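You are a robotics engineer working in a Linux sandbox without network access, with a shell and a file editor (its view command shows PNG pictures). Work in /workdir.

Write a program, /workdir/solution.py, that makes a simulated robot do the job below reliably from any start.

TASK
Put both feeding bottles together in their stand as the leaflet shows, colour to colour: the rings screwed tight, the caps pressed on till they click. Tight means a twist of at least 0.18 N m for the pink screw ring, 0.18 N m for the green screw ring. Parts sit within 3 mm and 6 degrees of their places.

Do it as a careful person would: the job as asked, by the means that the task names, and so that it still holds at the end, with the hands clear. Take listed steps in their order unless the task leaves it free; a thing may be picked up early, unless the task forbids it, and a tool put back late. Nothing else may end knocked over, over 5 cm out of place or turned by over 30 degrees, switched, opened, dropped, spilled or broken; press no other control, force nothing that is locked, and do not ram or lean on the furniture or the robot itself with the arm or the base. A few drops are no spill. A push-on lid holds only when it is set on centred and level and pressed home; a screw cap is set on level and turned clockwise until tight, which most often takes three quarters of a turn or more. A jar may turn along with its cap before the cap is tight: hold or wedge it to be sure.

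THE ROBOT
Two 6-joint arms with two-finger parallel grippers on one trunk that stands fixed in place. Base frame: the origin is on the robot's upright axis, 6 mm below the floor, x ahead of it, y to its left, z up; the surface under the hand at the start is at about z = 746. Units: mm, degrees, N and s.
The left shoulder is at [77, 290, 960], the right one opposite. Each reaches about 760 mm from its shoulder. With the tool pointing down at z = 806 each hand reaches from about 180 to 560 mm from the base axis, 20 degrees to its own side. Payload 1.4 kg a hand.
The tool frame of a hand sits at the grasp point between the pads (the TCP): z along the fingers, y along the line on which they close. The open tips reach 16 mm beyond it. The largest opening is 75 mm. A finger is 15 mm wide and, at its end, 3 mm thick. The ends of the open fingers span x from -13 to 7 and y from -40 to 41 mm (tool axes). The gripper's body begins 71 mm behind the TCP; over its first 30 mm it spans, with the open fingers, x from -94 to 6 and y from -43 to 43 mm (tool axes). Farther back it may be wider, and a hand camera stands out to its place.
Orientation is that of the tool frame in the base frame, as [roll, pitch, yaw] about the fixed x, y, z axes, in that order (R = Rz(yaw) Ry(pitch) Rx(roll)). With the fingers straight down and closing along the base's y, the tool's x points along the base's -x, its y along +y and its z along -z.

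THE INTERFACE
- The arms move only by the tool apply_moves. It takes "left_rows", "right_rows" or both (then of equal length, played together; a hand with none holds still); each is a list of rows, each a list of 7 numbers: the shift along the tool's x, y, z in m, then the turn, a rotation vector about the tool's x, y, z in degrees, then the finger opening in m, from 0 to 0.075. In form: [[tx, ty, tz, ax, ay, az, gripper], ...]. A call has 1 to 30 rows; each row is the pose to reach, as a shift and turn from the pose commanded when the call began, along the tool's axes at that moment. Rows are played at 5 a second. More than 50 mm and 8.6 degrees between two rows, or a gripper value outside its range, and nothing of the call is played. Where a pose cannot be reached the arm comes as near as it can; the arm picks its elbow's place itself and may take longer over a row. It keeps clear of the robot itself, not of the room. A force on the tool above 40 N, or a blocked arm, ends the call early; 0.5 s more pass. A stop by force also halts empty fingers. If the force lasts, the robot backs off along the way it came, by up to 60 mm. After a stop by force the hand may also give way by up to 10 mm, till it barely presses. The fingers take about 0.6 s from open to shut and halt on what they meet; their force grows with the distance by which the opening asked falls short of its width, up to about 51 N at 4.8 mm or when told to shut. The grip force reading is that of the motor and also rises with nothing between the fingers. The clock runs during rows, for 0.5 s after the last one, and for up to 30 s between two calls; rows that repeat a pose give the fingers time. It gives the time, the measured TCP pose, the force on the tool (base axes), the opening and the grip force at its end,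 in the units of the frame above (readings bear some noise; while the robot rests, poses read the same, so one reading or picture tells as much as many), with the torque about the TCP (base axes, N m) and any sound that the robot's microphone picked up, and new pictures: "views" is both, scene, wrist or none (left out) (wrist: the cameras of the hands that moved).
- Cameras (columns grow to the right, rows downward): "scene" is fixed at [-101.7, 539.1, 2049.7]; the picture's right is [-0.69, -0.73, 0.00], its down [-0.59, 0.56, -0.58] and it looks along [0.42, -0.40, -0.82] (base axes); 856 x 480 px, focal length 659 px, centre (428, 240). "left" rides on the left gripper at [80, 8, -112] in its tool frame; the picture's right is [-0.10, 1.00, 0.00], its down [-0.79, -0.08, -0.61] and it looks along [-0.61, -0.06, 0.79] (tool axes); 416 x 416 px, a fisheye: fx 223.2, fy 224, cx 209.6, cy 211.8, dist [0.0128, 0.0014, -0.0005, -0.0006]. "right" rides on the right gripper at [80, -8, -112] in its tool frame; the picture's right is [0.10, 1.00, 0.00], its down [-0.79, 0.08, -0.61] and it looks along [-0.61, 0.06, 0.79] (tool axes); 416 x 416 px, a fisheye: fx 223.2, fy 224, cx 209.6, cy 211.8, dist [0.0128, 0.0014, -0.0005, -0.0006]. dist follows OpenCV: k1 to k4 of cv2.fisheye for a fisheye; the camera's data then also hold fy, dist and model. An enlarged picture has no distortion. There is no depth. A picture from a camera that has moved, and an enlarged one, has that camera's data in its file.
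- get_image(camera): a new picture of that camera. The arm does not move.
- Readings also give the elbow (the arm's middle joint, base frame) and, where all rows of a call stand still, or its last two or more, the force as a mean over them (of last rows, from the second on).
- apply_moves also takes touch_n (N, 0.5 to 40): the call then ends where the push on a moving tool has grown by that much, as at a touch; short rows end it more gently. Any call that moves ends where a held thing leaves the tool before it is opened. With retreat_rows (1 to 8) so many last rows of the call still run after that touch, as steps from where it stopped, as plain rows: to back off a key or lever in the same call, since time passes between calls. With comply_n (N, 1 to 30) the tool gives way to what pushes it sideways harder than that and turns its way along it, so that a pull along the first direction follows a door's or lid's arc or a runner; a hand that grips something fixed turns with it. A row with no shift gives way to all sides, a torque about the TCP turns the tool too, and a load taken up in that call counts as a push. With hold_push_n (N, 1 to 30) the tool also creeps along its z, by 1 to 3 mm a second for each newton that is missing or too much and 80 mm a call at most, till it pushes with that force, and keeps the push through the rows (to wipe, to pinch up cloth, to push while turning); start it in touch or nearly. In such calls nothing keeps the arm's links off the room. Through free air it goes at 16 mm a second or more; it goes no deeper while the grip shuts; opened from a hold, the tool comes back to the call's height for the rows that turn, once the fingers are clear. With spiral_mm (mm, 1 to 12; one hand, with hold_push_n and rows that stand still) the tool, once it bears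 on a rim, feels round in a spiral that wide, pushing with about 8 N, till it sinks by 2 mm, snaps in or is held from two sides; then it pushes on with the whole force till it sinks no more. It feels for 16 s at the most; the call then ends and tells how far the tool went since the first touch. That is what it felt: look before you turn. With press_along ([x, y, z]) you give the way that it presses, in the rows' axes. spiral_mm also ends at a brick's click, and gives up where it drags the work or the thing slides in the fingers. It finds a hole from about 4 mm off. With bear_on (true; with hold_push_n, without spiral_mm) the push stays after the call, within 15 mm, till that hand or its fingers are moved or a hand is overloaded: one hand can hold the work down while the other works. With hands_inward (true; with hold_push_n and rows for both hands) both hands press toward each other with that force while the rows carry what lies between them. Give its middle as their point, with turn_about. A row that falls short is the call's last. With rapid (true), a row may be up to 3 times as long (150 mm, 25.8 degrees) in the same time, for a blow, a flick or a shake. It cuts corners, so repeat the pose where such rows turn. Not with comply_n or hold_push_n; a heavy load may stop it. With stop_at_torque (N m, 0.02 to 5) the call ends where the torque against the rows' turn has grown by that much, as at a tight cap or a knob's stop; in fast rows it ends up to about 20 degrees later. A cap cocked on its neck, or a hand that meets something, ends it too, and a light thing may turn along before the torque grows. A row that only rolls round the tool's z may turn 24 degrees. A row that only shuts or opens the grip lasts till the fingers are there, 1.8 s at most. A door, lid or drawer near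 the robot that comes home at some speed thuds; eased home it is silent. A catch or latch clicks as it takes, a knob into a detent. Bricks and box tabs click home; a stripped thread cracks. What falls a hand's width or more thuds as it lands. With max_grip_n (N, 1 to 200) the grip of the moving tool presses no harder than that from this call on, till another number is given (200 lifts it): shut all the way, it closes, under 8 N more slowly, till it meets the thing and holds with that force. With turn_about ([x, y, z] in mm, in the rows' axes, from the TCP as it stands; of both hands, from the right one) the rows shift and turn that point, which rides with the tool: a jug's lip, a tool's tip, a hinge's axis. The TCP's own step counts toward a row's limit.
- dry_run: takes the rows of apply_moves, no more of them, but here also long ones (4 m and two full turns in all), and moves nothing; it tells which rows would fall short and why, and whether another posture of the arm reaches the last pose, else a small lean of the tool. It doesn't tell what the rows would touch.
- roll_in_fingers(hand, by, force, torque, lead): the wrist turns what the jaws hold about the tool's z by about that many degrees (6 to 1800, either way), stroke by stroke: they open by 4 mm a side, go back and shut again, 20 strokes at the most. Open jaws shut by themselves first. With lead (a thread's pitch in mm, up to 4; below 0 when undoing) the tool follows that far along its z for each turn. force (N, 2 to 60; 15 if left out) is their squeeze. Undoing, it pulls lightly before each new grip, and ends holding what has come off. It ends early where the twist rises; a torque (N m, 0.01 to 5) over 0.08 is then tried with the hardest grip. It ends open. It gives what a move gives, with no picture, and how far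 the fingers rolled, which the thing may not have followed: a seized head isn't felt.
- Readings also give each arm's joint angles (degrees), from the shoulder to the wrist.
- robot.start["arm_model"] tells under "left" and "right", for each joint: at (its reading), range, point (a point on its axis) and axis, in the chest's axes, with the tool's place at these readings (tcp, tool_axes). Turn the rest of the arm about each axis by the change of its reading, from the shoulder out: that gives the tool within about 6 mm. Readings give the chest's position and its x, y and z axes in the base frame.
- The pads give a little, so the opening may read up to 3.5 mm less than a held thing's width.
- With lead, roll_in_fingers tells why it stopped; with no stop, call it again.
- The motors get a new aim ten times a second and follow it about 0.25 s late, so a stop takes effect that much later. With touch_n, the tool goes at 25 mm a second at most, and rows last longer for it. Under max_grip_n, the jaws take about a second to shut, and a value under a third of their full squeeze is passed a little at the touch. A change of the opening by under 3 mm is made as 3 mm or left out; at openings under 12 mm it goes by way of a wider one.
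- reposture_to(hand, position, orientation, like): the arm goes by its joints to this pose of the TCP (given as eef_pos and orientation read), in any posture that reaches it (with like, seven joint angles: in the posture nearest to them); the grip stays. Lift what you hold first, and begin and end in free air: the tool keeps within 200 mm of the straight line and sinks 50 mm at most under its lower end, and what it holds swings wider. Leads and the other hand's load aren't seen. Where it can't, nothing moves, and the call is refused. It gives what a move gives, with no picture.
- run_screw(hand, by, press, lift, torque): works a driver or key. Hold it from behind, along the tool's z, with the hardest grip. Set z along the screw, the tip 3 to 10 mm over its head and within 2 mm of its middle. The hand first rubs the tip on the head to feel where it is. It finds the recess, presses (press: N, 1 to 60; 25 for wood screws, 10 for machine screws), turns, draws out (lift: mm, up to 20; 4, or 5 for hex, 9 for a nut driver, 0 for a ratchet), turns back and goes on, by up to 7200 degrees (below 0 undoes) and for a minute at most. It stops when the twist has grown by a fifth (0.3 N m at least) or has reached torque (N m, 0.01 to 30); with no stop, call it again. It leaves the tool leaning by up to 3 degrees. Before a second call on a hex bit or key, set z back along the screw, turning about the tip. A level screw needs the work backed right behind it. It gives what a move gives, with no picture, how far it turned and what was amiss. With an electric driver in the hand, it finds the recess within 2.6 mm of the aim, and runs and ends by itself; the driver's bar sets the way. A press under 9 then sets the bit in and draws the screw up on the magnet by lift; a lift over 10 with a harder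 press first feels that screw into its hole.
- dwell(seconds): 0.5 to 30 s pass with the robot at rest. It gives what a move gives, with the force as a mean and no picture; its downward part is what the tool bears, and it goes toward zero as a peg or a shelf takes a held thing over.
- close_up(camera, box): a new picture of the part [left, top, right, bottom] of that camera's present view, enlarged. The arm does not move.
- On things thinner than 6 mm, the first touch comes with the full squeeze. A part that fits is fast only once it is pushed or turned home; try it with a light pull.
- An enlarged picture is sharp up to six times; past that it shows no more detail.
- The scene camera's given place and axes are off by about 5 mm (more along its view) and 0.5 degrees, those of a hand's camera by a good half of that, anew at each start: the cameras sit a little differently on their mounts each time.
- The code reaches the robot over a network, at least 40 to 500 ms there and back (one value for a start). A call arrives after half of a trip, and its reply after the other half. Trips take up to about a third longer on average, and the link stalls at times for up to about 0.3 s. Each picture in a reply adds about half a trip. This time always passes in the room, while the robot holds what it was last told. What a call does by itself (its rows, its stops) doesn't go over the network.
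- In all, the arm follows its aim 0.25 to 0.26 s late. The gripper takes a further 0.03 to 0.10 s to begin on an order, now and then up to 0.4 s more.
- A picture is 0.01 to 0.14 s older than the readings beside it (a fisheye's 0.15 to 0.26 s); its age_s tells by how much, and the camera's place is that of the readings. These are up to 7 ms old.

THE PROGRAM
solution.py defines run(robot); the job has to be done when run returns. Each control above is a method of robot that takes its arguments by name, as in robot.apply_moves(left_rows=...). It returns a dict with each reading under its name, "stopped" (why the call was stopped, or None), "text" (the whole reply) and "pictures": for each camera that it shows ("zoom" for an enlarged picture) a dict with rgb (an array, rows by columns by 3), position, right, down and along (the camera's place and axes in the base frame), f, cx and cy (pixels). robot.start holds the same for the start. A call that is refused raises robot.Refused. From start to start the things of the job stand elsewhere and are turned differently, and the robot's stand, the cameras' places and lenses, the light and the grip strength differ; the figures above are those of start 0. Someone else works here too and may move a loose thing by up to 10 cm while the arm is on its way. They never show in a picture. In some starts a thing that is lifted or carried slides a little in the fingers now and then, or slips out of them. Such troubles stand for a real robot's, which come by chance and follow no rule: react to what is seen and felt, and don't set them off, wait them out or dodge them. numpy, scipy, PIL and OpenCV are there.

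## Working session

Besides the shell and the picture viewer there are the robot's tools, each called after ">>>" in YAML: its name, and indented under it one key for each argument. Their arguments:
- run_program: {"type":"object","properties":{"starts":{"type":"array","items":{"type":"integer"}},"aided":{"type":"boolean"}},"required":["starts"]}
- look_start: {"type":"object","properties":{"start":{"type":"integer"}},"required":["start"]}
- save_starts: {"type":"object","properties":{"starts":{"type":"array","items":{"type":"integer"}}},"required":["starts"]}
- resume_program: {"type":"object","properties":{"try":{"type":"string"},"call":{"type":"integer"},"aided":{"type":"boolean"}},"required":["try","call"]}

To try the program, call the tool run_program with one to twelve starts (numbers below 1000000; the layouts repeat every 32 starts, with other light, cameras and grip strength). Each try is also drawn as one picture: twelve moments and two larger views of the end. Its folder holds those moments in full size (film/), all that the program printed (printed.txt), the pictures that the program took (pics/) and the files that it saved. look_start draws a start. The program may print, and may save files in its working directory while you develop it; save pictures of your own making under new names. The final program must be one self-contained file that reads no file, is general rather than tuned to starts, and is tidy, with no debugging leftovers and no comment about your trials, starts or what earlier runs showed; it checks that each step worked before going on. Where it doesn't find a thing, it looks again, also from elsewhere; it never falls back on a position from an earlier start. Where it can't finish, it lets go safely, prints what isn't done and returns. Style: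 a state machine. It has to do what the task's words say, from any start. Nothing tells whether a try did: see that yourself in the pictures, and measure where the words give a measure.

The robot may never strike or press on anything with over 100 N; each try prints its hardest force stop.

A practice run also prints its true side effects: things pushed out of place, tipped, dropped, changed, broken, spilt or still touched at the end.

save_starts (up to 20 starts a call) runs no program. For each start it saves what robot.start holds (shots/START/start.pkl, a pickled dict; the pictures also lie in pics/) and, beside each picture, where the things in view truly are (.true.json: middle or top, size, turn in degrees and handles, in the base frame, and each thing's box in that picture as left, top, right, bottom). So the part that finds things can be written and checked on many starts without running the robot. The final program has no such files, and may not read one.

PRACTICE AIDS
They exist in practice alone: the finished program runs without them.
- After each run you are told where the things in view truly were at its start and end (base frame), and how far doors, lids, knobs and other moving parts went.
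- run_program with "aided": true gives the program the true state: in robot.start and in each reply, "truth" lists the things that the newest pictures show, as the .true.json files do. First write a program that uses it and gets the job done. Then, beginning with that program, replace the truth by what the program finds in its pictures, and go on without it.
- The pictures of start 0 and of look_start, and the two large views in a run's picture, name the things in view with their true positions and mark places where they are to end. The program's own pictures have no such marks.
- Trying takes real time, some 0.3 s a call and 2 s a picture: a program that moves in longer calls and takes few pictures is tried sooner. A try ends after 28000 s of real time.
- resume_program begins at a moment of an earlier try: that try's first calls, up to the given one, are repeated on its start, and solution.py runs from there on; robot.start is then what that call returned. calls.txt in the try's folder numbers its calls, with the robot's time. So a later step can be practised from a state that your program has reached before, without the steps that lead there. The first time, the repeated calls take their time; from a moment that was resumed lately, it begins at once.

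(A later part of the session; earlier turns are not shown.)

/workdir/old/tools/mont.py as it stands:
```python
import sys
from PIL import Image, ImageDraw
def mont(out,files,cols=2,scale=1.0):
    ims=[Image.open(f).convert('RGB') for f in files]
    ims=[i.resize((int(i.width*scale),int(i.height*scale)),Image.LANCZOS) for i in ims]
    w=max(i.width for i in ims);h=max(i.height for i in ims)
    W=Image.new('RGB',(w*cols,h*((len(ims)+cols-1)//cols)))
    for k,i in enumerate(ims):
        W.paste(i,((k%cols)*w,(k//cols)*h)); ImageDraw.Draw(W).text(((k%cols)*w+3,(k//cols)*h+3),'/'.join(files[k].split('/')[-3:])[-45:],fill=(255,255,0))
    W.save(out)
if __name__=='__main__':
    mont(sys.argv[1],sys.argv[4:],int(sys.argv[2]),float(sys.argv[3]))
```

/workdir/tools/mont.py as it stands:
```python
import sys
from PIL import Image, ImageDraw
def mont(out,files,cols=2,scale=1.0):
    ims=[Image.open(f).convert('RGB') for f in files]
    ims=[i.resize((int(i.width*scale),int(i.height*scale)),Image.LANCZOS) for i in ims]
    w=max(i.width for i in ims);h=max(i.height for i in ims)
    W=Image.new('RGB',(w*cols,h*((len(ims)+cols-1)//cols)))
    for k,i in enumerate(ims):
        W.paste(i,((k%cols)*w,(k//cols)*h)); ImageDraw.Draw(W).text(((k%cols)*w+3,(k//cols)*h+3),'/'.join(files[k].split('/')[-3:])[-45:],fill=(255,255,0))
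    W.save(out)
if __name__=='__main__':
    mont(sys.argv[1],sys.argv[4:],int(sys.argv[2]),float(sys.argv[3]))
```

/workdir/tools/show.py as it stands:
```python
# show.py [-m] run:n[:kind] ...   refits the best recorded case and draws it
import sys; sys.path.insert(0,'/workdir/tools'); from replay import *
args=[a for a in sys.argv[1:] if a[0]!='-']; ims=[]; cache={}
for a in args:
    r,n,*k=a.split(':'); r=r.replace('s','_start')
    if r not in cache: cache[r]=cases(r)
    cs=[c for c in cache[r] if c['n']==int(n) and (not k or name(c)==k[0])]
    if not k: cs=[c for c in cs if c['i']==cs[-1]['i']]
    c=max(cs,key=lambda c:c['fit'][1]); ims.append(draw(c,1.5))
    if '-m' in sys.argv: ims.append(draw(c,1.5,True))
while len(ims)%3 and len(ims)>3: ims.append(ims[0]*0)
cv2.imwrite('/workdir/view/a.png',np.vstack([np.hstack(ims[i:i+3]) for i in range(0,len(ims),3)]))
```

>>> run_program:
  starts: [0,2,11,13,14,16,17,18,19,21,24,25]
  aided: true

```text
start 0: the program ran to its end; ended at 1160 s after 607 calls; force stops 0; side effects: none; picture: runs/032_start0/film.png
truly, at the start (base frame, mm): beech bottle stand middle [494.0, -19.0, 764.0], turned -14.0 degrees; pink feeding bottle middle [630.0, -409.0, 809.0], turned -101.0 degrees; blue vent tube middle [459.0, 196.0, 758.0], turned -9.0 degrees; amber teat middle [435.0, -333.0, 766.0], turned 52.0 degrees; green feeding bottle middle [482.0, 308.0, 809.0], turned -80.0 degrees; blue vent tube middle [796.0, 297.0, 758.0], turned -18.0 degrees; amber teat middle [640.0, -29.0, 766.0], turned -127.0 degrees; pink screw ring middle [617.0, 103.0, 757.0], turned -167.0 degrees; pink teat cap middle [339.0, -196.0, 771.0], turned -123.0 degrees; green screw ring middle [324.0, -398.0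, 757.0], turned 0.0 degrees; green teat cap middle [490.0, -210.0, 771.0], turned 109.0 degrees; white draining block middle [620.0, 244.0, 764.0], turned -98.0 degrees
truly, at the end (base frame, mm): beech bottle stand middle [493.0, -18.0, 764.0], turned -15.0 degrees; pink feeding bottle middle [442.0, -5.0, 817.0], turned -160.0 degrees; blue vent tube middle [544.0, -31.0, 838.0], turned -150.0 degrees; green feeding bottle middle [544.0, -31.0, 817.0], turned 92.0 degrees; pink screw ring middle [442.0, -5.0, 879.0], turned -111.0 degrees; pink teat cap middle [442.0, -5.0, 909.0], turned -97.0 degrees; green screw ring middle [544.0, -31.0, 879.0], turned 67.0 degrees; green teat cap middle [544.0, -31.0, 909.0], turned 78.0 degrees
84 lift: DROP pink bottle 1/6 [ 633.7 -410.   840.3]
86 carry: the pink bottle or its place has shifted
111 lift: stopped in row 7 (left hand): the held thing left the tool; the commanded pose is now the measured one
364 carry: DROP green ring 25/31 [553.8 -78.1 983.9]
385 carry: DROP green ring 12/18 [591.5 -85.4 976.5]
607 Both bottles are put together in their stand.

start 2: the program ran to its end; ended at 289 s after 150 calls; force stops 0; side effects: none; picture: runs/032_start2/film.png
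truly, at the start (base frame, mm): beech bottle stand middle [533.0, 84.0, 762.0], turned 7.0 degrees; pink feeding bottle middle [290.0, -87.0, 807.0], turned -93.0 degrees; blue vent tube middle [464.0, 324.0, 756.0], turned -56.0 degrees; amber teat middle [563.0, -138.0, 764.0], turned -97.0 degrees; green feeding bottle middle [627.0, -66.0, 807.0], turned 18.0 degrees; blue vent tube middle [740.0, 268.0, 757.0], turned -157.0 degrees; amber teat middle [467.0, 217.0, 764.0], turned -91.0 degrees; pink screw ring middle [381.0, -30.0, 756.0], turned 95.0 degrees; pink teat cap middle [478.0, -96.0, 769.0], turned 175.0 degrees; green screw ring middle [324.0, -386.0, 756.0], turned 86.0 degrees; green teat cap middle [492.0, -274.0, 769.0], turned 73.0 degrees
truly, at the end (base frame, mm): beech bottle stand middle [533.0, 84.0, 762.0], turned 7.0 degrees; pink feeding bottle middle [482.0, 78.0, 815.0], turned -47.0 degrees; blue vent tube middle [482.0, 78.0, 836.0], turned 136.0 degrees; amber teat middle [563.0, -138.0, 764.0], turned -97.0 degrees; green feeding bottle middle [585.0, 89.0, 815.0], turned -36.0 degrees; blue vent tube middle [723.0, 234.0, 757.0], turned 45.0 degrees; amber teat middle [467.0, 217.0, 764.0], turned -91.0 degrees; pink screw ring middle [381.0, -30.0, 756.0], turned 95.0 degrees; pink teat cap middle [478.0, -96.0, 769.0], turned 175.0 degrees; green screw ring middle [324.0, -386.0, 756.0], turned 86.0 degrees; green teat cap middle [492.0, -274.0, 769.0], turned 73.0 degrees
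144 choose: no way was found to handle a tube
146 choose: no way was found to handle a tube
146 choose: no way was found to handle a tube
146 choose: no way was found to handle a tube
146 choose: no way was found to handle a tube
146 choose: no way was found to handle a tube
146 choose: no way was found to handle a tube
150 Not done: the tube step of the green bottle, the teat step of the pink bottle, the teat step of the green bottle, the ring step of the pink bottle, the ring step of the green bottle, the cap step of the pink bottle, the cap step of the green bottle

start 11: the program ran to its end; ended at 390 s after 185 calls; force stops 0; side effects: none; picture: runs/032_start11/film.png
truly, at the start (base frame, mm): beech bottle stand middle [479.0, 64.0, 764.0], turned -79.0 degrees; pink feeding bottle middle [654.0, -27.0, 809.0], turned -59.0 degrees; blue vent tube middle [442.0, 543.0, 759.0], turned 87.0 degrees; amber teat middle [501.0, -85.0, 766.0], turned -76.0 degrees; green feeding bottle middle [528.0, 314.0, 809.0], turned 54.0 degrees; blue vent tube middle [402.0, 240.0, 758.0], turned -1.0 degrees; amber teat middle [556.0, 139.0, 766.0], turned -25.0 degrees; pink screw ring middle [374.0, 329.0, 758.0], turned -58.0 degrees; pink teat cap middle [351.0, 40.0, 771.0], turned -94.0 degrees; green screw ring middle [417.0, -104.0, 758.0], turned -145.0 degrees; green teat cap middle [657.0, -271.0, 771.0], turned -86.0 degrees; white draining block middle [506.0, 424.0, 764.0], turned -79.0 degrees
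truly, at the end (base frame, mm): beech bottle stand middle [479.0, 64.0, 764.0], turned -79.0 degrees; pink feeding bottle middle [469.0, 114.0, 817.0], turned -37.0 degrees; blue vent tube middle [442.0, 543.0, 759.0], turned 87.0 degrees; amber teat middle [501.0, -85.0, 766.0], turned -76.0 degrees; green feeding bottle middle [659.0, 142.0, 772.0], turned 98.0 degrees; blue vent tube middle [402.0, 240.0, 759.0], turned -1.0 degrees; amber teat middle [555.0, 129.0, 766.0], turned -37.0 degrees; pink screw ring middle [374.0, 329.0, 758.0], turned -58.0 degrees; pink teat cap middle [351.0, 40.0, 771.0], turned -94.0 degrees; green screw ring middle [417.0, -104.0, 758.0], turned -145.0 degrees; green teat cap middle [657.0, -271.0, 771.0], turned -86.0 degrees; white draining block middle [506.0, 424.0, 764.0], turned -79.0 degrees
44 carry: DROP green bottle 6/13 [558.3 142.5 929.6]
93 pick: the green bottle is not between the fingers
103 pick: the green bottle is not between the fingers
118 lift: stopped in row 7 (left hand): the held thing left the tool; the commanded pose is now the measured one
142 pick: the green bottle is not between the fingers
155 pick: the green bottle is not between the fingers
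164 pick: the green bottle is not between the fingers
178 pick: the green bottle is not between the fingers
185 Not done: the bottle step of the green bottle, the tube step of the pink bottle, the tube step of the green bottle, the teat step of the pink bottle, the teat step of the green bottle, the ring step of the pink bottle, the ring step of the green bottle, the cap step of the pink bottle, the cap step of the green bottle

start 13: the program ran to its end; ended at 748 s after 351 calls; force stops 0; side effects: none; picture: runs/032_start13/film.png
truly, at the start (base frame, mm): beech bottle stand middle [343.0, 109.0, 758.0], turned 92.0 degrees; pink feeding bottle middle [652.0, -206.0, 803.0], turned 85.0 degrees; blue vent tube middle [268.0, 306.0, 752.0], turned 125.0 degrees; amber teat middle [331.0, -139.0, 760.0], turned 51.0 degrees; green feeding bottle middle [499.0, 103.0, 803.0], turned 48.0 degrees; blue vent tube middle [397.0, 352.0, 752.0], turned 8.0 degrees; amber teat middle [586.0, 379.0, 760.0], turned -163.0 degrees; pink screw ring middle [429.0, 184.0, 752.0], turned 94.0 degrees; pink teat cap middle [530.0, -202.0, 765.0], turned 76.0 degrees; green screw ring middle [442.0, -200.0, 752.0], turned -93.0 degrees; green teat cap middle [488.0, -17.0, 765.0], turned 140.0 degrees; white draining block middle [472.0, 447.0, 758.0], turned -84.0 degrees; leaflet middle [718.0, 81.0, 873.0], turned -82.0 degrees
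truly, at the end (base frame, mm): beech bottle stand middle [342.0, 110.0, 758.0], turned 93.0 degrees; pink feeding bottle middle [344.0, 59.0, 811.0], turned 168.0 degrees; amber teat middle [338.0, 161.0, 900.0], turned 141.0 degrees; green feeding bottle middle [338.0, 162.0, 811.0], turned -54.0 degrees; blue vent tube middle [344.0, 58.0, 832.0], turned 125.0 degrees; amber teat middle [344.0, 59.0, 900.0], turned 135.0 degrees; pink screw ring middle [445.0, 68.0, 752.0], turned 135.0 degrees; pink teat cap middle [530.0, -202.0, 765.0], turned 76.0 degrees; green screw ring middle [338.0, 162.0, 874.0], turned 30.0 degrees; green teat cap middle [488.0, -17.0, 765.0], turned 140.0 degrees; white draining block middle [472.0, 447.0, 758.0], turned -84.0 degrees
137 carry: DROP amber teat 18/20 [343.9 160.3 940.4]
170 carry: DROP amber teat 17/20 [364.   62.5 949.7]
341 carry: DROP pink ring 8/18 [ 371.9   76.7 1012.5]
346 choose: no way was found to handle a ring
346 choose: no way was found to handle a ring
346 choose: no way was found to handle a ring
346 choose: no way was found to handle a ring
346 choose: no way was found to handle a ring
346 choose: no way was found to handle a ring
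351 Not done: the ring step of the pink bottle, the cap step of the pink bottle, the cap step of the green bottle

start 14: the program ran to its end; ended at 1435 s after 628 calls; force stops 0; side effects: none; picture: runs/032_start14/film.png
truly, at the start (base frame, mm): beech bottle stand middle [526.0, 43.0, 759.0], turned 97.0 degrees; pink feeding bottle middle [414.0, -90.0, 804.0], turned 101.0 degrees; blue vent tube middle [533.0, 369.0, 753.0], turned -170.0 degrees; amber teat middle [462.0, -242.0, 761.0], turned -120.0 degrees; green feeding bottle middle [279.0, 85.0, 804.0], turned 77.0 degrees; blue vent tube middle [523.0, 233.0, 753.0], turned -30.0 degrees; amber teat middle [419.0, 222.0, 761.0], turned -43.0 degrees; pink screw ring middle [397.0, 73.0, 753.0], turned 141.0 degrees; pink teat cap middle [607.0, -342.0, 766.0], turned 79.0 degrees; green screw ring middle [643.0, -139.0, 753.0], turned 126.0 degrees; green teat cap middle [421.0, -358.0, 766.0], turned -156.0 degrees; white draining block middle [453.0, 374.0, 759.0], turned -78.0 degrees
truly, at the end (base frame, mm): beech bottle stand middle [526.0, 42.0, 759.0], turned 96.0 degrees; pink feeding bottle middle [533.0, -10.0, 812.0], turned -67.0 degrees; blue vent tube middle [521.0, 93.0, 833.0], turned -161.0 degrees; green feeding bottle middle [521.0, 93.0, 812.0], turned -73.0 degrees; blue vent tube middle [533.0, -10.0, 833.0], turned 0.0 degrees; pink screw ring middle [533.0, -10.0, 875.0], turned -134.0 degrees; pink teat cap middle [533.0, -10.0, 904.0], turned 137.0 degrees; green screw ring middle [521.0, 93.0, 875.0], turned 81.0 degrees; green teat cap middle [521.0, 93.0, 904.0], turned -49.0 degrees; white draining block middle [453.0, 374.0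, 759.0], turned -78.0 degrees
561 lift: DROP pink cap 3/6 [ 609.4 -342.6  811.1]
628 Both bottles are put together in their stand.

start 16: the program ran to its end; ended at 376 s after 169 calls; force stops 0; side effects: none; picture: runs/032_start16/film.png
truly, at the start (base frame, mm): beech bottle stand middle [405.0, 27.0, 758.0], turned -134.0 degrees; pink feeding bottle middle [440.0, -265.0, 803.0], turned 43.0 degrees; blue vent tube middle [452.0, 416.0, 752.0], turned -16.0 degrees; amber teat middle [525.0, -360.0, 760.0], turned -15.0 degrees; green feeding bottle middle [461.0, 229.0, 803.0], turned -179.0 degrees; blue vent tube middle [594.0, -89.0, 752.0], turned -80.0 degrees; amber teat middle [431.0, 300.0, 760.0], turned 81.0 degrees; pink screw ring middle [646.0, 198.0, 752.0], turned -176.0 degrees; pink teat cap middle [321.0, -280.0, 765.0], turned -162.0 degrees; green screw ring middle [318.0, -159.0, 752.0], turned -50.0 degrees; green teat cap middle [555.0, -214.0, 765.0], turned -146.0 degrees
truly, at the end (base frame, mm): beech bottle stand middle [405.0, 27.0, 758.0], turned -134.0 degrees; pink feeding bottle middle [442.0, 65.0, 811.0], turned -11.0 degrees; blue vent tube middle [441.0, 64.0, 832.0], turned -54.0 degrees; amber teat middle [525.0, -360.0, 760.0], turned -15.0 degrees; green feeding bottle middle [369.0, -11.0, 811.0], turned 146.0 degrees; blue vent tube middle [567.0, -190.0, 752.0], turned 18.0 degrees; amber teat middle [431.0, 300.0, 760.0], turned 81.0 degrees; pink screw ring middle [646.0, 198.0, 752.0], turned -176.0 degrees; pink teat cap middle [321.0, -280.0, 765.0], turned -162.0 degrees; green screw ring middle [318.0, -159.0, 752.0], turned -50.0 degrees; green teat cap middle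 [547.0, -220.0, 765.0], turned -151.0 degrees
86 carry: DROP blue tube 7/22 [529.4 -54.7 855.8]
128 carry: DROP blue tube 20/24 [409.  -14.5 946.7]
169 Not done: the tube step of the green bottle, the teat step of the pink bottle, the teat step of the green bottle, the ring step of the pink bottle, the ring step of the green bottle, the cap step of the pink bottle, the cap step of the green bottle

start 17: the program ran to its end; ended at 1468 s after 787 calls; force stops 0; side effects: none; picture: runs/032_start17/film.png
truly, at the start (base frame, mm): beech bottle stand middle [514.0, 10.0, 764.0], turned 15.0 degrees; pink feeding bottle middle [505.0, -129.0, 809.0], turned -162.0 degrees; blue vent tube middle [543.0, 326.0, 758.0], turned 56.0 degrees; amber teat middle [712.0, -351.0, 766.0], turned 144.0 degrees; green feeding bottle middle [489.0, 118.0, 809.0], turned 158.0 degrees; blue vent tube middle [338.0, 147.0, 758.0], turned 99.0 degrees; amber teat middle [271.0, 49.0, 766.0], turned -49.0 degrees; pink screw ring middle [374.0, 242.0, 757.0], turned -38.0 degrees; pink teat cap middle [483.0, -379.0, 771.0], turned -30.0 degrees; green screw ring middle [365.0, -21.0, 757.0], turned 14.0 degrees; green teat cap middle [631.0, -207.0, 771.0], turned -85.0 degrees; white draining block middle [455.0, 302.0, 764.0], turned -75.0 degrees
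truly, at the end (base frame, mm): beech bottle stand middle [510.0, 12.0, 764.0], turned 16.0 degrees; pink feeding bottle middle [461.0, -1.0, 817.0], turned 93.0 degrees; blue vent tube middle [560.0, 26.0, 838.0], turned -48.0 degrees; amber teat middle [560.0, 27.0, 905.0], turned 74.0 degrees; green feeding bottle middle [561.0, 26.0, 817.0], turned 60.0 degrees; blue vent tube middle [462.0, -2.0, 838.0], turned -19.0 degrees; amber teat middle [461.0, -2.0, 905.0], turned 167.0 degrees; pink screw ring middle [461.0, -1.0, 879.0], turned -13.0 degrees; pink teat cap middle [461.0, -1.0, 909.0], turned 63.0 degrees; green screw ring middle [561.0, 26.0, 879.0], turned 5.0 degrees; green teat cap middle [561.0, 26.0, 909.0], turned -37.0 degrees; white draining block middle [455.0, 303.0, 764.0], turned -75.0 degrees
67 carry: DROP green bottle 6/12 [554.5  51.3 918.3]
92 lift: stopped in row 7 (left hand): the held thing left the tool; the commanded pose is now the measured one
120 carry: DROP green bottle 9/25 [538.   85.5 865.8]
187 align: the green bottle is not in the hand as it should be
188 carry: the green bottle cannot be put down as it is held
188 carry: the green bottle cannot be put down as it is held
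250 carry: DROP blue tube 4/16 [421.7 111.8 846.9]
377 carry: the pink ring is not in the hand as it should be
378 carry: the pink ring is not in the hand as it should be
379 carry: the pink ring is not in the hand as it should be
787 Not done: the cap step of the green bottle

start 18: the program ran to its end; ended at 616 s after 303 calls; force stops 0; side effects: feed bottle pink on the floor; feed collar pink on the floor; feed vent1 on the floor; feed teat1 on the floor; picture: runs/032_start18/film.png
truly, at the start (base frame, mm): beech bottle stand middle [426.0, -56.0, 753.0], turned 44.0 degrees; pink feeding bottle middle [515.0, -336.0, 798.0], turned 34.0 degrees; blue vent tube middle [280.0, 226.0, 747.0], turned 8.0 degrees; amber teat middle [358.0, -229.0, 755.0], turned 102.0 degrees; green feeding bottle middle [448.0, 103.0, 798.0], turned -92.0 degrees; blue vent tube middle [380.0, 299.0, 747.0], turned 113.0 degrees; amber teat middle [253.0, -16.0, 755.0], turned -31.0 degrees; pink screw ring middle [417.0, 185.0, 747.0], turned 37.0 degrees; pink teat cap middle [389.0, -348.0, 760.0], turned -106.0 degrees; green screw ring middle [410.0, -429.0, 747.0], turned 147.0 degrees; green teat cap middle [541.0, -220.0, 760.0], turned 85.0 degrees; white draining block middle [506.0, 230.0, 753.0], turned -89.0 degrees; leaflet middle [690.0, 52.0, 868.0], turned -101.0 degrees
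truly, at the end (base frame, mm): beech bottle stand middle [425.0, -57.0, 753.0], turned 43.0 degrees; pink feeding bottle middle [282.0, -591.0, 21.0], turned 56.0 degrees; blue vent tube middle [463.0, -21.0, 827.0], turned 31.0 degrees; amber teat middle [462.0, -21.0, 895.0], turned -179.0 degrees; green feeding bottle middle [462.0, -22.0, 806.0], turned -78.0 degrees; pink teat cap middle [389.0, -348.0, 760.0], turned -106.0 degrees; green screw ring middle [410.0, -429.0, 747.0], turned 147.0 degrees; green teat cap middle [541.0, -220.0, 760.0], turned 85.0 degrees; white draining block middle [506.0, 230.0, 753.0], turned -89.0 degrees
103 carry: DROP blue tube 14/16 [309.7 181.7 808.1]
257 clamp: DROP pink bottle 5/15 [373.8 -42.3 876.3]
303 Not done: the bottle step of the pink bottle, the ring step of the pink bottle, the ring step of the green bottle, the cap step of the pink bottle, the cap step of the green bottle

start 19: the program ran to its end; ended at 1147 s after 646 calls; force stops 0; side effects: none; picture: runs/032_start19/film.png
truly, at the start (base frame, mm): beech bottle stand middle [548.0, -111.0, 763.0], turned 114.0 degrees; pink feeding bottle middle [629.0, 123.0, 808.0], turned -160.0 degrees; blue vent tube middle [639.0, 332.0, 757.0], turned -99.0 degrees; amber teat middle [519.0, -319.0, 765.0], turned 129.0 degrees; green feeding bottle middle [439.0, 39.0, 808.0], turned 8.0 degrees; blue vent tube middle [427.0, 196.0, 757.0], turned 177.0 degrees; amber teat middle [343.0, 148.0, 765.0], turned 96.0 degrees; pink screw ring middle [406.0, 333.0, 757.0], turned 121.0 degrees; pink teat cap middle [532.0, -426.0, 770.0], turned 72.0 degrees; green screw ring middle [407.0, -326.0, 757.0], turned -179.0 degrees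; green teat cap middle [664.0, -326.0, 770.0], turned -120.0 degrees; white draining block middle [510.0, 309.0, 763.0], turned -82.0 degrees
truly, at the end (base frame, mm): beech bottle stand middle [548.0, -111.0, 763.0], turned 113.0 degrees; pink feeding bottle middle [568.0, -159.0, 816.0], turned 71.0 degrees; blue vent tube middle [568.0, -159.0, 837.0], turned -12.0 degrees; green feeding bottle middle [528.0, -62.0, 816.0], turned -162.0 degrees; blue vent tube middle [528.0, -62.0, 837.0], turned -73.0 degrees; pink screw ring middle [568.0, -159.0, 878.0], turned 123.0 degrees; pink teat cap middle [568.0, -159.0, 908.0], turned 75.0 degrees; green screw ring middle [528.0, -62.0, 878.0], turned 175.0 degrees; green teat cap middle [528.0, -62.0, 908.0], turned -106.0 degrees; white draining block middle [510.0, 309.0, 763.0], turned -82.0 degrees
108 carry: DROP blue tube 6/19 [588.6 146.2 828.6]
117 pick: the blue tube is not between the fingers
126 pick: the blue tube is not between the fingers
134 pick: the blue tube is not between the fingers
143 pick: the blue tube is not between the fingers
646 Both bottles are put together in their stand.

start 21: the program ran to its end; ended at 509 s after 243 calls; force stops 0; side effects: none; picture: runs/032_start21/film.png
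truly, at the start (base frame, mm): beech bottle stand middle [362.0, 121.0, 750.0], turned -81.0 degrees; pink feeding bottle middle [271.0, -34.0, 795.0], turned -79.0 degrees; blue vent tube middle [499.0, 465.0, 745.0], turned 53.0 degrees; amber teat middle [172.0, 118.0, 752.0], turned -90.0 degrees; green feeding bottle middle [489.0, 46.0, 795.0], turned 23.0 degrees; blue vent tube middle [386.0, 328.0, 744.0], turned 16.0 degrees; amber teat middle [343.0, 593.0, 752.0], turned 153.0 degrees; pink screw ring middle [259.0, 330.0, 744.0], turned 134.0 degrees; pink teat cap middle [492.0, -42.0, 757.0], turned -72.0 degrees; green screw ring middle [228.0, 158.0, 744.0], turned 105.0 degrees; green teat cap middle [587.0, -98.0, 757.0], turned -84.0 degrees; white draining block middle [341.0, 436.0, 750.0], turned -75.0 degrees; leaflet middle [654.0, 192.0, 865.0], turned -79.0 degrees
truly, at the end (base frame, mm): beech bottle stand middle [362.0, 121.0, 750.0], turned -81.0 degrees; pink feeding bottle middle [353.0, 172.0, 803.0], turned -39.0 degrees; blue vent tube middle [370.0, 70.0, 824.0], turned -63.0 degrees; amber teat middle [172.0, 118.0, 752.0], turned -90.0 degrees; green feeding bottle middle [370.0, 70.0, 803.0], turned 53.0 degrees; blue vent tube middle [353.0, 173.0, 824.0], turned 22.0 degrees; amber teat middle [431.0, 40.0, 743.0], turned 62.0 degrees; pink screw ring middle [259.0, 330.0, 744.0], turned 134.0 degrees; pink teat cap middle [492.0, -42.0, 757.0], turned -72.0 degrees; green screw ring middle [228.0, 158.0, 744.0], turned 105.0 degrees; green teat cap middle [587.0, -98.0, 757.0], turned -84.0 degrees; white draining block middle [341.0, 437.0, 750.0], turned -75.0 degrees
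truly, parts that move: white pizza box lid flap turns from 90 (shut) to 0 (open) degrees: 0 at the start, 0 to 0 on the way, 0 at the end
114 carry: DROP blue tube 14/24 [525.6  85.2 889.3]
127 choose: no way was found to handle a tube
196 carry: DROP amber teat 22/24 [374.2  67.8 938.2]
243 Not done: the bottle step of the pink bottle, the teat step of the pink bottle, the teat step of the green bottle, the ring step of the pink bottle, the ring step of the green bottle, the cap step of the pink bottle, the cap step of the green bottle

start 24: the program ran to its end; ended at 1378 s after 783 calls; force stops 0; side effects: none; picture: runs/032_start24/film.png
truly, at the start (base frame, mm): beech bottle stand middle [461.0, -201.0, 767.0], turned -22.0 degrees; pink feeding bottle middle [430.0, -428.0, 812.0], turned 112.0 degrees; blue vent tube middle [463.0, 27.0, 761.0], turned -69.0 degrees; amber teat middle [297.0, -224.0, 769.0], turned -90.0 degrees; green feeding bottle middle [376.0, -72.0, 812.0], turned 71.0 degrees; blue vent tube middle [560.0, -33.0, 761.0], turned -37.0 degrees; amber teat middle [503.0, 304.0, 769.0], turned 131.0 degrees; pink screw ring middle [727.0, 202.0, 760.0], turned 168.0 degrees; pink teat cap middle [657.0, -482.0, 774.0], turned -36.0 degrees; green screw ring middle [521.0, -334.0, 760.0], turned 46.0 degrees; green teat cap middle [283.0, -379.0, 774.0], turned -71.0 degrees; white draining block middle [617.0, 203.0, 767.0], turned -101.0 degrees
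truly, at the end (base frame, mm): beech bottle stand middle [472.0, -205.0, 767.0], turned -20.0 degrees; pink feeding bottle middle [422.0, -188.0, 820.0], turned 64.0 degrees; blue vent tube middle [422.0, -189.0, 841.0], turned -93.0 degrees; amber teat middle [422.0, -188.0, 909.0], turned 98.0 degrees; green feeding bottle middle [520.0, -222.0, 820.0], turned -81.0 degrees; blue vent tube middle [520.0, -222.0, 841.0], turned -62.0 degrees; pink screw ring middle [422.0, -188.0, 882.0], turned -132.0 degrees; pink teat cap middle [422.0, -188.0, 912.0], turned -36.0 degrees; green screw ring middle [520.0, -222.0, 882.0], turned 71.0 degrees; green teat cap middle [520.0, -222.0, 912.0], turned 39.0 degrees
162 lower: the blue tube does not go down into its place
214 lower: the blue tube does not go down into its place
261 lower: the blue tube does not go down into its place
357 carry: DROP amber teat 8/12 [ 515.6 -171.6  966.4]
597 clamp: DROP pink bottle 15/20 [422.4 -22.9 962.3]
641 clamp: DROP pink bottle 6/20 [417.9 -99.3 880.4]
783 Not done: the cap step of the pink bottle

start 25: the program ran to its end; ended at 1314 s after 665 calls; force stops 0; side effects: none; picture: runs/032_start25/film.png
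truly, at the start (base frame, mm): beech bottle stand middle [471.0, -109.0, 759.0], turned -157.0 degrees; pink feeding bottle middle [628.0, -297.0, 804.0], turned -99.0 degrees; blue vent tube middle [700.0, 116.0, 754.0], turned -41.0 degrees; amber teat middle [410.0, -453.0, 761.0], turned 52.0 degrees; green feeding bottle middle [388.0, 39.0, 804.0], turned 7.0 degrees; blue vent tube middle [505.0, 203.0, 754.0], turned -86.0 degrees; amber teat middle [535.0, 109.0, 761.0], turned 37.0 degrees; pink screw ring middle [709.0, 325.0, 753.0], turned -3.0 degrees; pink teat cap middle [665.0, -103.0, 766.0], turned 136.0 degrees; green screw ring middle [597.0, -435.0, 753.0], turned 98.0 degrees; green teat cap middle [491.0, -303.0, 766.0], turned 46.0 degrees
truly, at the end (base frame, mm): beech bottle stand middle [470.0, -108.0, 759.0], turned -158.0 degrees; pink feeding bottle middle [518.0, -88.0, 812.0], turned 137.0 degrees; blue vent tube middle [518.0, -89.0, 833.0], turned 64.0 degrees; green feeding bottle middle [422.0, -129.0, 812.0], turned 88.0 degrees; blue vent tube middle [423.0, -129.0, 833.0], turned -160.0 degrees; pink screw ring middle [518.0, -88.0, 875.0], turned -9.0 degrees; pink teat cap middle [518.0, -88.0, 905.0], turned 80.0 degrees; green screw ring middle [422.0, -129.0, 875.0], turned 133.0 degrees; green teat cap middle [422.0, -129.0, 905.0], turned 69.0 degrees
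46 carry: DROP green bottle 1/11 [394.5  22.1 867.3]
65 carry: DROP green bottle 4/11 [412.5 -41.9 873.1]
92 carry: DROP green bottle 1/7 [418.5 -13.2 890.1]
665 Both bottles are put together in their stand.
```

```bash
cd /workdir; cat > tools/lg.sh <<'E'
# lg.sh run from to [exclude]
grep -v "cand\|leaflet" /workdir/runs/$1/log.txt | awk -v a=$2 -v b=$3 '$1>=a && $1<=b' | grep -Ev "${4:-zzzz}" | sed -E 's/ +/ /g; s/\[ /[/g; s/; the commanded.*//; s/ F \[[^]]*\]//' | cut -c1-140 | awk '/^[0-9]+ [A-Z_]+$/{printf "%s ", $2; next} {print}'
E
cat > tools/sh.sh <<'E'
cd /workdir/runs/$1/v; k=$2; shift; shift; f=""; for n in "$@"; do g=$(printf %04d.jpg $n); [ -f $g ] && f="$f $g" || echo "no $n"; done; python3 /workdir/tools/mont.py /workdir/view/a.png ${COLS:-3} $k $f
E
bash tools/lg.sh 032_start0 84 125 'settle|!!'; echo; bash tools/lg.sh 032_start11 84 124 'settle|!!|miss'
```

```text
84 PRINT lift: DROP pink bottle 1/6 [633.7 -410. 840.3]
RECOVER CARRY 86 in hand True pink bottle 0.75 1.00 1 [25.6 -0.1 15.1 -0.3 -0.8 0.8] err [-3.1 -1.7 4.3] tilt 3/2
86 PRINT carry: the pink bottle or its place has shifted
RECOVER CARRY 88 in hand True pink bottle 0.88 1.00 1 [0.1 0.1 1.7 0.3 0.8 -0.2] err [-2.8 -2.2 3.1] tilt 1/3
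ALIGN 90 line [-1. -1.1 -2.3 -0.6 0.3 -0.3] 36.1
91 saw r wood stand 0.84 0.48 s0 [493.8 -19. 763.5] err [-0.2 0. -0.5] tilt 0/0
91 in hand True pink bottle 0.85 1.00 1 [-0.4 0.1 0.3 0. -0. -0. ] err [-2.8 -1.9 3. ] tilt 1/2
LOWER 98 line [4.8 3.3 6.3 0.3 -1.2 0.2] 36.0
RELEASE 101 line [-0.2 1. -0.1 0.2 -0.2 0.1] 75.0
CHECK 102 saw r wood stand 0.98 0.52 s0 [493. -18.6 763.5] err [-1. 0.4 -0.5] tilt 0/0
102 FOUND pink bottle 0
102 saw r pink bottle 0.81 1.00 s0 [442.4 -6.2 816.5] err [-0.6 -0.2 -0.5] tilt 0/0
102 find_at True pink bottle ['0.81 1.00', '0.81 1.00'] [-0.1 -0.2 0.1 -0. 0. -0.1]
CHOOSE 102 PICK left blue tube to green bottle cost 6 alpha 85 h 101 [-25. 45. -0. -46. -3. -65.] 
106 line [-0.9 -0. -1.6 0.1 0.4 -0.1] 63.7
107 saw l blue tube 0.98 1.00 s0 [459.3 194.9 757.7] err [0.3 -1.1 -0.3] tilt 82/82
110 shut 34.9
LIFT 111 PRINT lift: stopped in row 7 (left hand): the held thing left the tool
RECOVER RELEASE 113 line [-0.5 0.3 -0.4 0. 0.1 0. ] 64.3
CHECK 115 FOUND blue tube 82.3
115 saw l blue tube 1.00 1.00 s0 [462.2 200.8 758. ] err [0.2 -0.2 0. ] tilt 82/82
CHOOSE 115 PICK left blue tube to green bottle cost 6 alpha 75 h 101 [-28. 51. -8. -39. 6. -61.] 
118 line [1.5 0.2 2. -0.1 -0.2 -0.1] 64.3
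119 saw l blue tube 0.97 1.00 s0 [462.3 200.5 757.6] err [0.3 -0.5 -0.4] tilt 82/82
124 shut 35.0
LIFT 125 line [0. -0.5 0.6 -0.1 -0.1 -0. ] 35.0
CARRY 
85 line [1. 0.5 -1.3 0.1 -0.1 -0. ] 74.9
CHECK 86 saw r wood stand 0.84 0.52 s1 [475.8 67. 764.3] err [-3.2 3. 0.3] tilt 0/0
86 FOUND pink bottle 0
86 saw r pink bottle 0.95 1.00 s2 [465.7 117.4 817.5] err [-3.3 3.4 0.5] tilt 0/0
86 find_at True pink bottle ['0.95 1.00', '0.96 1.00'] [-0.1 -0.7 0.1 0. -0. 0. ]
CHOOSE 86 PICK left green bottle to [452.7 286.3 772.5] cost 31 alpha 125 h 86 [-14. 74. -51. -57. 6. 19.] 
92 line [-0.7 -0.7 0.1 0.1 0.1 -0.3] 74.9
93 LOST green bottle
93 PRINT pick: the green bottle is not between the fingers
RECOVER 94 line [-11.4 3.7 -24.4 0.9 3.5 -0.1] 74.9
CHOOSE SEARCH 96 saw l wood stand 0.73 0.78 s12 [476.2 65.4 764.4] err [-2.8 1.4 0.4] tilt 0/0
97 saw l pink bottle 0.73 1.00 s8 [467. 114. 817.5] err [-2. 0. 0.5] tilt 0/0
98 FOUND green bottle 90
98 saw l green bottle 0.92 1.00 s0 [655. 142.2 772.2] err [-1. -0.8 0.2] tilt 90/90
98 find_at True green bottle ['0.92 1.00', '0.94 1.00'] [-3.3 -2.2 -0.7 0. 0. 0. ]
CHOOSE 98 PICK left green bottle to [447.2 265.2 772.4] cost 33 alpha 125 h 86 [-14. 74. -52. -57. 5. 20.] 
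102 line [0.8 0.8 2. 0.2 -0.2 0.4] 74.9
103 LOST green bottle
103 PRINT pick: the green bottle is not between the fingers
RECOVER 104 line [-0.7 -0.4 -7.9 0.1 0.1 -0.1] 74.9
CHOOSE SEARCH 107 FOUND green bottle 90
107 saw l green bottle 0.93 1.00 s0 [654.9 142.8 772.2] err [-1.1 -0.2 0.2] tilt 90/90
107 find_at True green bottle ['0.93 1.00', '0.93 1.00'] [-1.4 2.3 -0.1 0. -0.1 0.2]
CHOOSE 107 PICK left green bottle to [467. 260.9 772.3] cost 29 alpha 125 h 86 [-14. 75. -52. -57. 6. 20.] 
110 line [-3. 2.2 -7. 0.3 0.9 0. ] 74.9
111 saw l green bottle 0.63 1.00 s4 [656.7 142.8 771.7] err [0.7 -0.2 -0.3] tilt 90/90
117 shut 50.5
LIFT 118 PRINT lift: stopped in row 7 (left hand): the held thing left the tool
RECOVER RELEASE 120 line [-17.9 4.2 -19.1 0.8 3.3 0. ] 74.9
CHECK CHOOSE SEARCH 
```

```bash
cd /workdir && export OMP_NUM_THREADS=1 OPENBLAS_NUM_THREADS=1; sed -i 's/draw(c,1.5/draw(c,1.1/g' tools/show.py; python3 tools/show.py 032s11:93:bottle 032s11:142:bottle 032s19:117:tube 032s17:187:bottle 032s17:377:ring 032s17:379:ring; bash tools/lg.sh 032_start17 176 200 'settle|!!|miss'; bash tools/lg.sh 032_start17 366 382 'settle|!!|miss'; bash tools/lg.sh 032_start17 772 786 'settle|!!|follow';  bash tools/lg.sh 032_start24 770 782 'settle|!!|follow'
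```

```text
176 line [1.7 0.2 0.6 -0. 0.1 0.1] 50.8
177 saw l wood stand 0.88 0.24 s3 [517.4 5.2 762.4] err [3.4 -4.8 -1.6] tilt 0/0
177 in hand True green bottle 0.70 0.90 1 [-10. -1.2 -2.9 -0.1 -5.6 1.9] err [8. 14.4 -9.8] tilt 6/5
187 saw l wood stand 0.88 0.17 s1 [517.6 5.4 762.3] err [3.6 -4.6 -1.7] tilt 0/0
187 in hand False green bottle 0.38 0.53 1 [0. 0. 0. 0. 0. 0.] err [9.3 14. -11.3] tilt 0/10
187 PRINT align: the green bottle is not in the hand as it should be
RECOVER 188 line [-1.1 -1.1 1.7 0.3 0.1 -0.3] 50.8
CARRY 188 PRINT carry: the green bottle cannot be put down as it is held
RECOVER CARRY 188 PRINT carry: the green bottle cannot be put down as it is held
RECOVER CARRY 192 saw l wood stand 0.79 0.59 s30 [517.2 5.6 762.3] err [3.2 -4.4 -1.7] tilt 0/0
192 saw l blue tube 0.77 1.00 s14 [548.5 322.9 756.6] err [5.5 -3.1 -1.4] tilt 82/82
192 in hand False green bottle 0.00 0.52 3 [0. 0. 0. 0. 0. 0.] err [-18.6 -5.6 -12.3] tilt 2/9
SET_DOWN 195 line [0.7 -0.1 -0.9 -0.5 -0.2 0.1] 50.8
RELEASE 199 line [-0.5 -1.3 1. 0.4 0.1 -0.1] 74.8
CHECK 200 saw l wood stand 0.76 0.61 s21 [516.8 6.2 762.4] err [2.8 -3.8 -1.6] tilt 0/0
CHOOSE SEARCH 369 line [1.4 -0.4 4.1 0.1 -0.4 -0.1] 75.0
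370 saw l pink ring 0.98 1.00 s5 [377.6 241.9 755.5] err [3.6 -0.1 -1.5] tilt 0/0
374 shut 47.6
LIFT 375 line [-1.8 0. -1.3 0.2 0.6 -0.1] 47.6
CARRY 377 saw l green cap 0.93 1.00 s18 [630.9 -209.3 768.7] err [-0.1 -2.3 -2.3] tilt 0/0
377 in hand False pink ring 0.61 0.57 1 [0. 0. 0. 0. 0. 0.] err [1.6 0. -2.1] tilt 0/1
377 PRINT carry: the pink ring is not in the hand as it should be
RECOVER CARRY 378 in hand False pink ring 0.62 0.58 3 [0. 0. 0. 0. 0. 0.] err [1.3 -0.3 -1.9] tilt 0/1
378 PRINT carry: the pink ring is not in the hand as it should be
RECOVER CARRY 379 in hand False pink ring 0.62 0.58 3 [0. 0. 0. 0. 0. 0.] err [1.2 -0.4 -1.7] tilt 0/1
379 PRINT carry: the pink ring is not in the hand as it should be
RECOVER CARRY 381 in hand True pink ring 1.00 0.60 0 [-0.3 0.5 -0.2 -0. -0.5 0. ] err [1.5 -0. -2.6] tilt 1/0
SET_DOWN 382 line [2.4 -2.5 4. -0.3 -0.3 -0.2] 47.6
774 line [0.6 -0.2 1.8 0.1 -0.3 0.1] 49.1
PRESS 775 shut 49.0
RELEASE 781 line [3. 0.8 1.4 0.2 -0.4 -0.1] 75.0
CHECK 782 saw r green bottle 0.84 1.00 s1 [561.6 24.4 814.4] err [0.6 -1.6 -2.6] tilt 0/0
782 saw r green cap 0.82 0.65 s0 [561.4 24.2 906.4] err [0.4 -1.8 -2.6] tilt 1/0
782 find_at True green cap ['0.82 0.65', '0.83 0.66'] [-0.2 -0.1 0. 0.6 -0.3 -0. ]
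CHOOSE FINISH 770 shut 48.9
RELEASE 777 line [0.1 -0.2 0.7 -0.1 0.1 -0.1] 74.9
CHECK 778 saw r pink bottle 0.86 1.00 s1 [420.3 -189.4 819.5] err [-1.7 -1.4 -0.5] tilt 0/0
778 saw r pink cap 0.96 0.64 s0 [421. -189.6 910.8] err [-1. -1.6 -1.2] tilt 1/0
778 find_at True pink cap ['0.96 0.64', '0.96 0.64'] [0.7 -0.2 -0.7 0.2 0.9 0. ]
CHOOSE FINISH 
```

View /workdir/view/a.png

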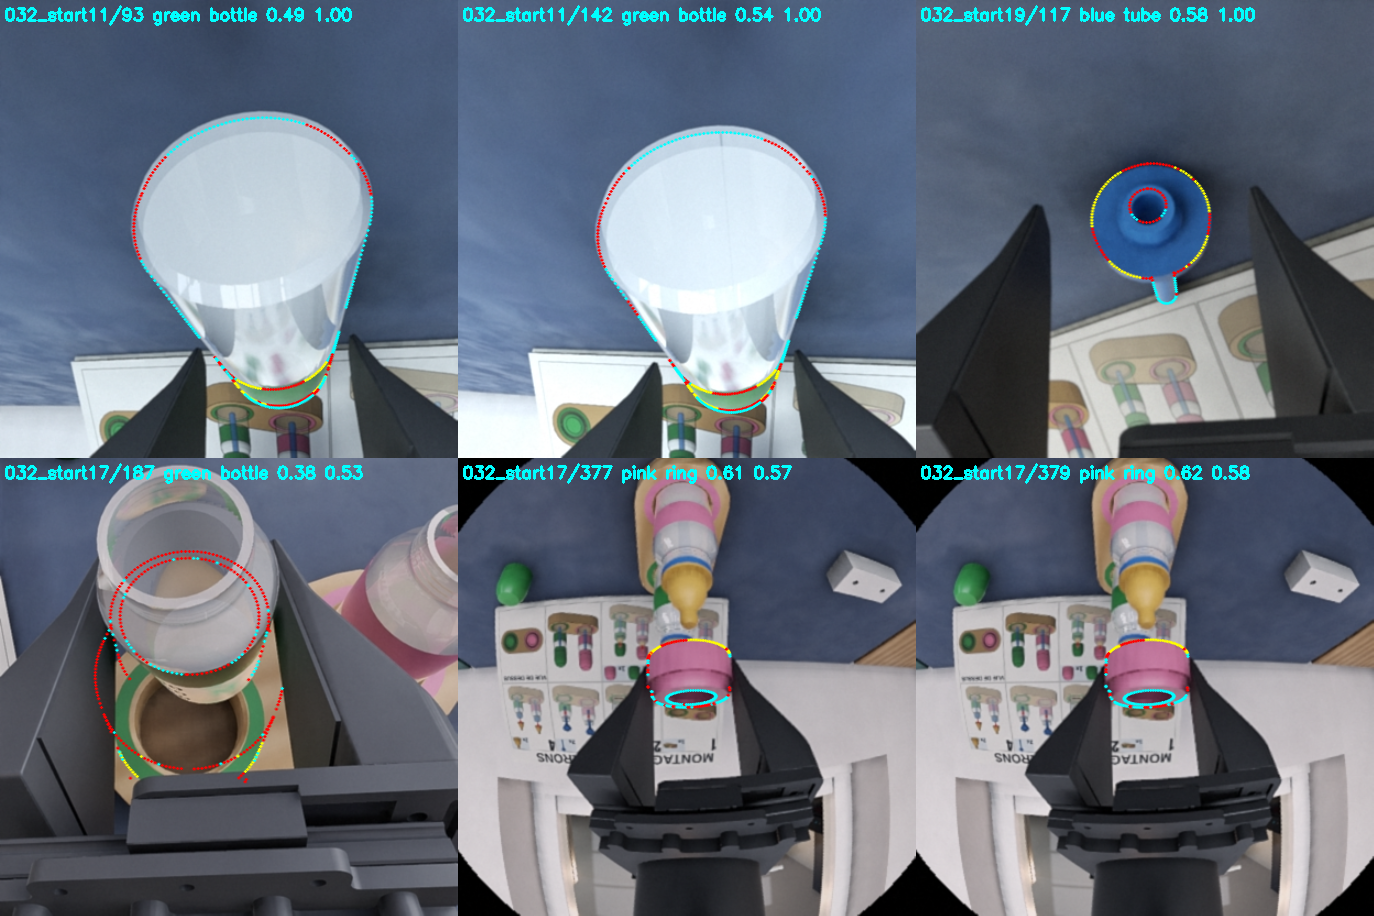

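```bash
cd /workdir && export OMP_NUM_THREADS=1 OPENBLAS_NUM_THREADS=1; awk '$1>=87 && $1<=94 || $1>=108&&$1<=110' runs/032_start11/log.txt | grep "settle\|line" | sed -E 's/ +/ /g' | cut -c1-150; grep "leaflet" runs/032_start11/log.txt | tail -1;  bash tools/lg.sh 032_start2 120 146 'settle|!!|miss'; bash tools/lg.sh 032_start13 341 346 'settle|!!|miss|choose'; bash tools/lg.sh 032_start21 196 240 'settle|!!' | head -40; bash tools/sh.sh 032_start11 0.7 88 89 96 109 121 123
```

```text
91 settle [-1.9 -0.4 0.4 -0. -0.3 -0.3] -> [-1.9 -0.4 0.4 -0. -0.3 -0.3] 0
92 line [-0.7 -0.7 0.1 0.1 0.1 -0.3] F [ 0.5 -0.6 3.9] 74.9
94 line [-11.4 3.7 -24.4 0.9 3.5 -0.1] F [-7.2 2.6 0.8] 74.9
109 settle [ 1.8 2.2 3.5 -0.1 -0.9 0.2] -> [ 1.8 2.2 3.5 -0.1 -0.9 0.2] 0
110 line [-3. 2.2 -7. 0.3 0.9 0. ] F [-1. 1.3 2. ] 74.9
185   grey leaflet loose [822.  197.9 878.2] 
122 line [2.3 1. 5.3 0.1 -0.8 -0.1] 0.0
123 line [3.3 1.1 5.4 0.2 -1.5 -0.3] 0.0
124 line [0.7 0.8 2.6 0.1 -0.4 -0.1] 0.0
124 LOST blue tube
CHOOSE SEARCH 127 FOUND blue tube 82.3
127 saw l blue tube 0.99 1.00 s0 [739.9 251.1 756.5] err [-1.1 -0.9 0.5] tilt 82/82
CHOOSE ROLL 130 line [1.6 -0.7 5.8 -0.1 -1. -0.5] 0.0
131 line [3.5 5.5 6.7 0. -1.4 0.1] 0.0
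132 line [1.5 -0.8 0.9 0.1 -0.4 -0.1] 0.0
132 LOST blue tube
CHOOSE SEARCH 135 FOUND blue tube 82.3
135 saw l blue tube 0.96 1.00 s1 [734.2 246.7 756.8] err [-1.8 -0.3 0.8] tilt 82/82
CHOOSE ROLL 138 line [3.1 1.5 5.3 0.2 -0.7 -0. ] 0.0
139 line [3. 4.8 5.8 -0. -1.6 -0.1] 0.0
140 line [1.7 -1.4 2.7 0. -0.6 -0.3] 0.0
140 LOST blue tube
CHOOSE SEARCH 144 FOUND blue tube 82.3
144 saw l blue tube 0.92 0.47 s1 [723.7 233.8 756.1] err [0.7 -0.2 -0.9] tilt 82/82
144 find_at True blue tube ['0.09 0.42', '0.92 0.47'] [-16.5 -16.4 -1. -0.3 -0.2 8. ]
CHOOSE 144 PRINT choose: no way was found to handle a tube
RECOVER CHOOSE 146 PRINT choose: no way was found to handle a tube
RECOVER CHOOSE 146 PRINT choose: no way was found to handle a tube
RECOVER CHOOSE 146 PRINT choose: no way was found to handle a tube
RECOVER CHOOSE 146 PRINT choose: no way was found to handle a tube
RECOVER CHOOSE 146 PRINT choose: no way was found to handle a tube
RECOVER CHOOSE 146 PRINT choose: no way was found to handle a tube
FINISH 341 PRINT carry: DROP pink ring 8/18 [371.9 76.7 1012.5]
RECOVER RELEASE 344 line [-0.9 -0.1 -0.9 -0.1 -0.1 -0.1] 75.1
CHECK 346 FOUND pink ring 180
346 saw l pink ring 1.00 1.00 s3 [443.9 66.5 751.7] err [-1.1 -1.5 -0.3] tilt 180/180
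CHOOSE RECOVER CHOOSE RECOVER CHOOSE RECOVER CHOOSE RECOVER CHOOSE RECOVER CHOOSE FINISH 196 PRINT carry: DROP amber teat 22/24 [374.2 67.8 938.2]
RECOVER RELEASE 199 line [-0.7 -0.1 -4.3 0.3 0.3 -0.1] 58.4
CHECK CHOOSE SEARCH 202 miss green ring 0.40 1.00
203 saw l green ring 0.96 1.00 s2 [227. 159.6 744.6] err [-1. 1.6 0.6] tilt 0/0
CHOOSE SEARCH 205 miss green ring 0.57 1.00
206 saw l pink ring 0.79 1.00 s5 [258.8 330.1 743.2] err [-0.2 0.1 -0.8] tilt 180/0
207 saw l green ring 0.94 1.00 s3 [227.1 159.5 744.6] err [-0.9 1.5 0.6] tilt 0/0
CHOOSE SEARCH CHOOSE SEARCH 212 miss pink bottle 0.59 0.88
213 saw l pink bottle 0.83 0.88 s0 [352.1 173.7 803.6] err [-0.9 1.7 0.6] tilt 0/0
CHOOSE SEARCH CHOOSE SEARCH CHOOSE SEARCH 220 miss pink bottle 0.51 1.00
220 miss green bottle 0.59 1.00
221 miss pink bottle 0.60 1.00
221 miss pink bottle 0.59 1.00
221 LOST pink bottle
222 saw l green bottle 0.70 1.00 s0 [369.9 70.9 803.5] err [-0.1 0.9 0.5] tilt 0/0
223 FOUND amber teat 110.4
223 saw l amber teat 1.00 0.87 s0 [430. 40.9 743.4] err [-1. 0.9 0.4] tilt 110/111
224 find_at False pink bottle ['0.61 1.00', '0.63 1.00'] [-0.8 1.2 0.1 -0. -0. -0.2]
225 find_at False pink bottle ['0.59 1.00', '0.61 1.00'] [0. 0. 0. 0. 0. 0.]
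CHOOSE SEARCH CHOOSE SEARCH CHOOSE SEARCH CHOOSE SEARCH CHOOSE SEARCH CHOOSE FINISH no 88
no 89
no 123
```

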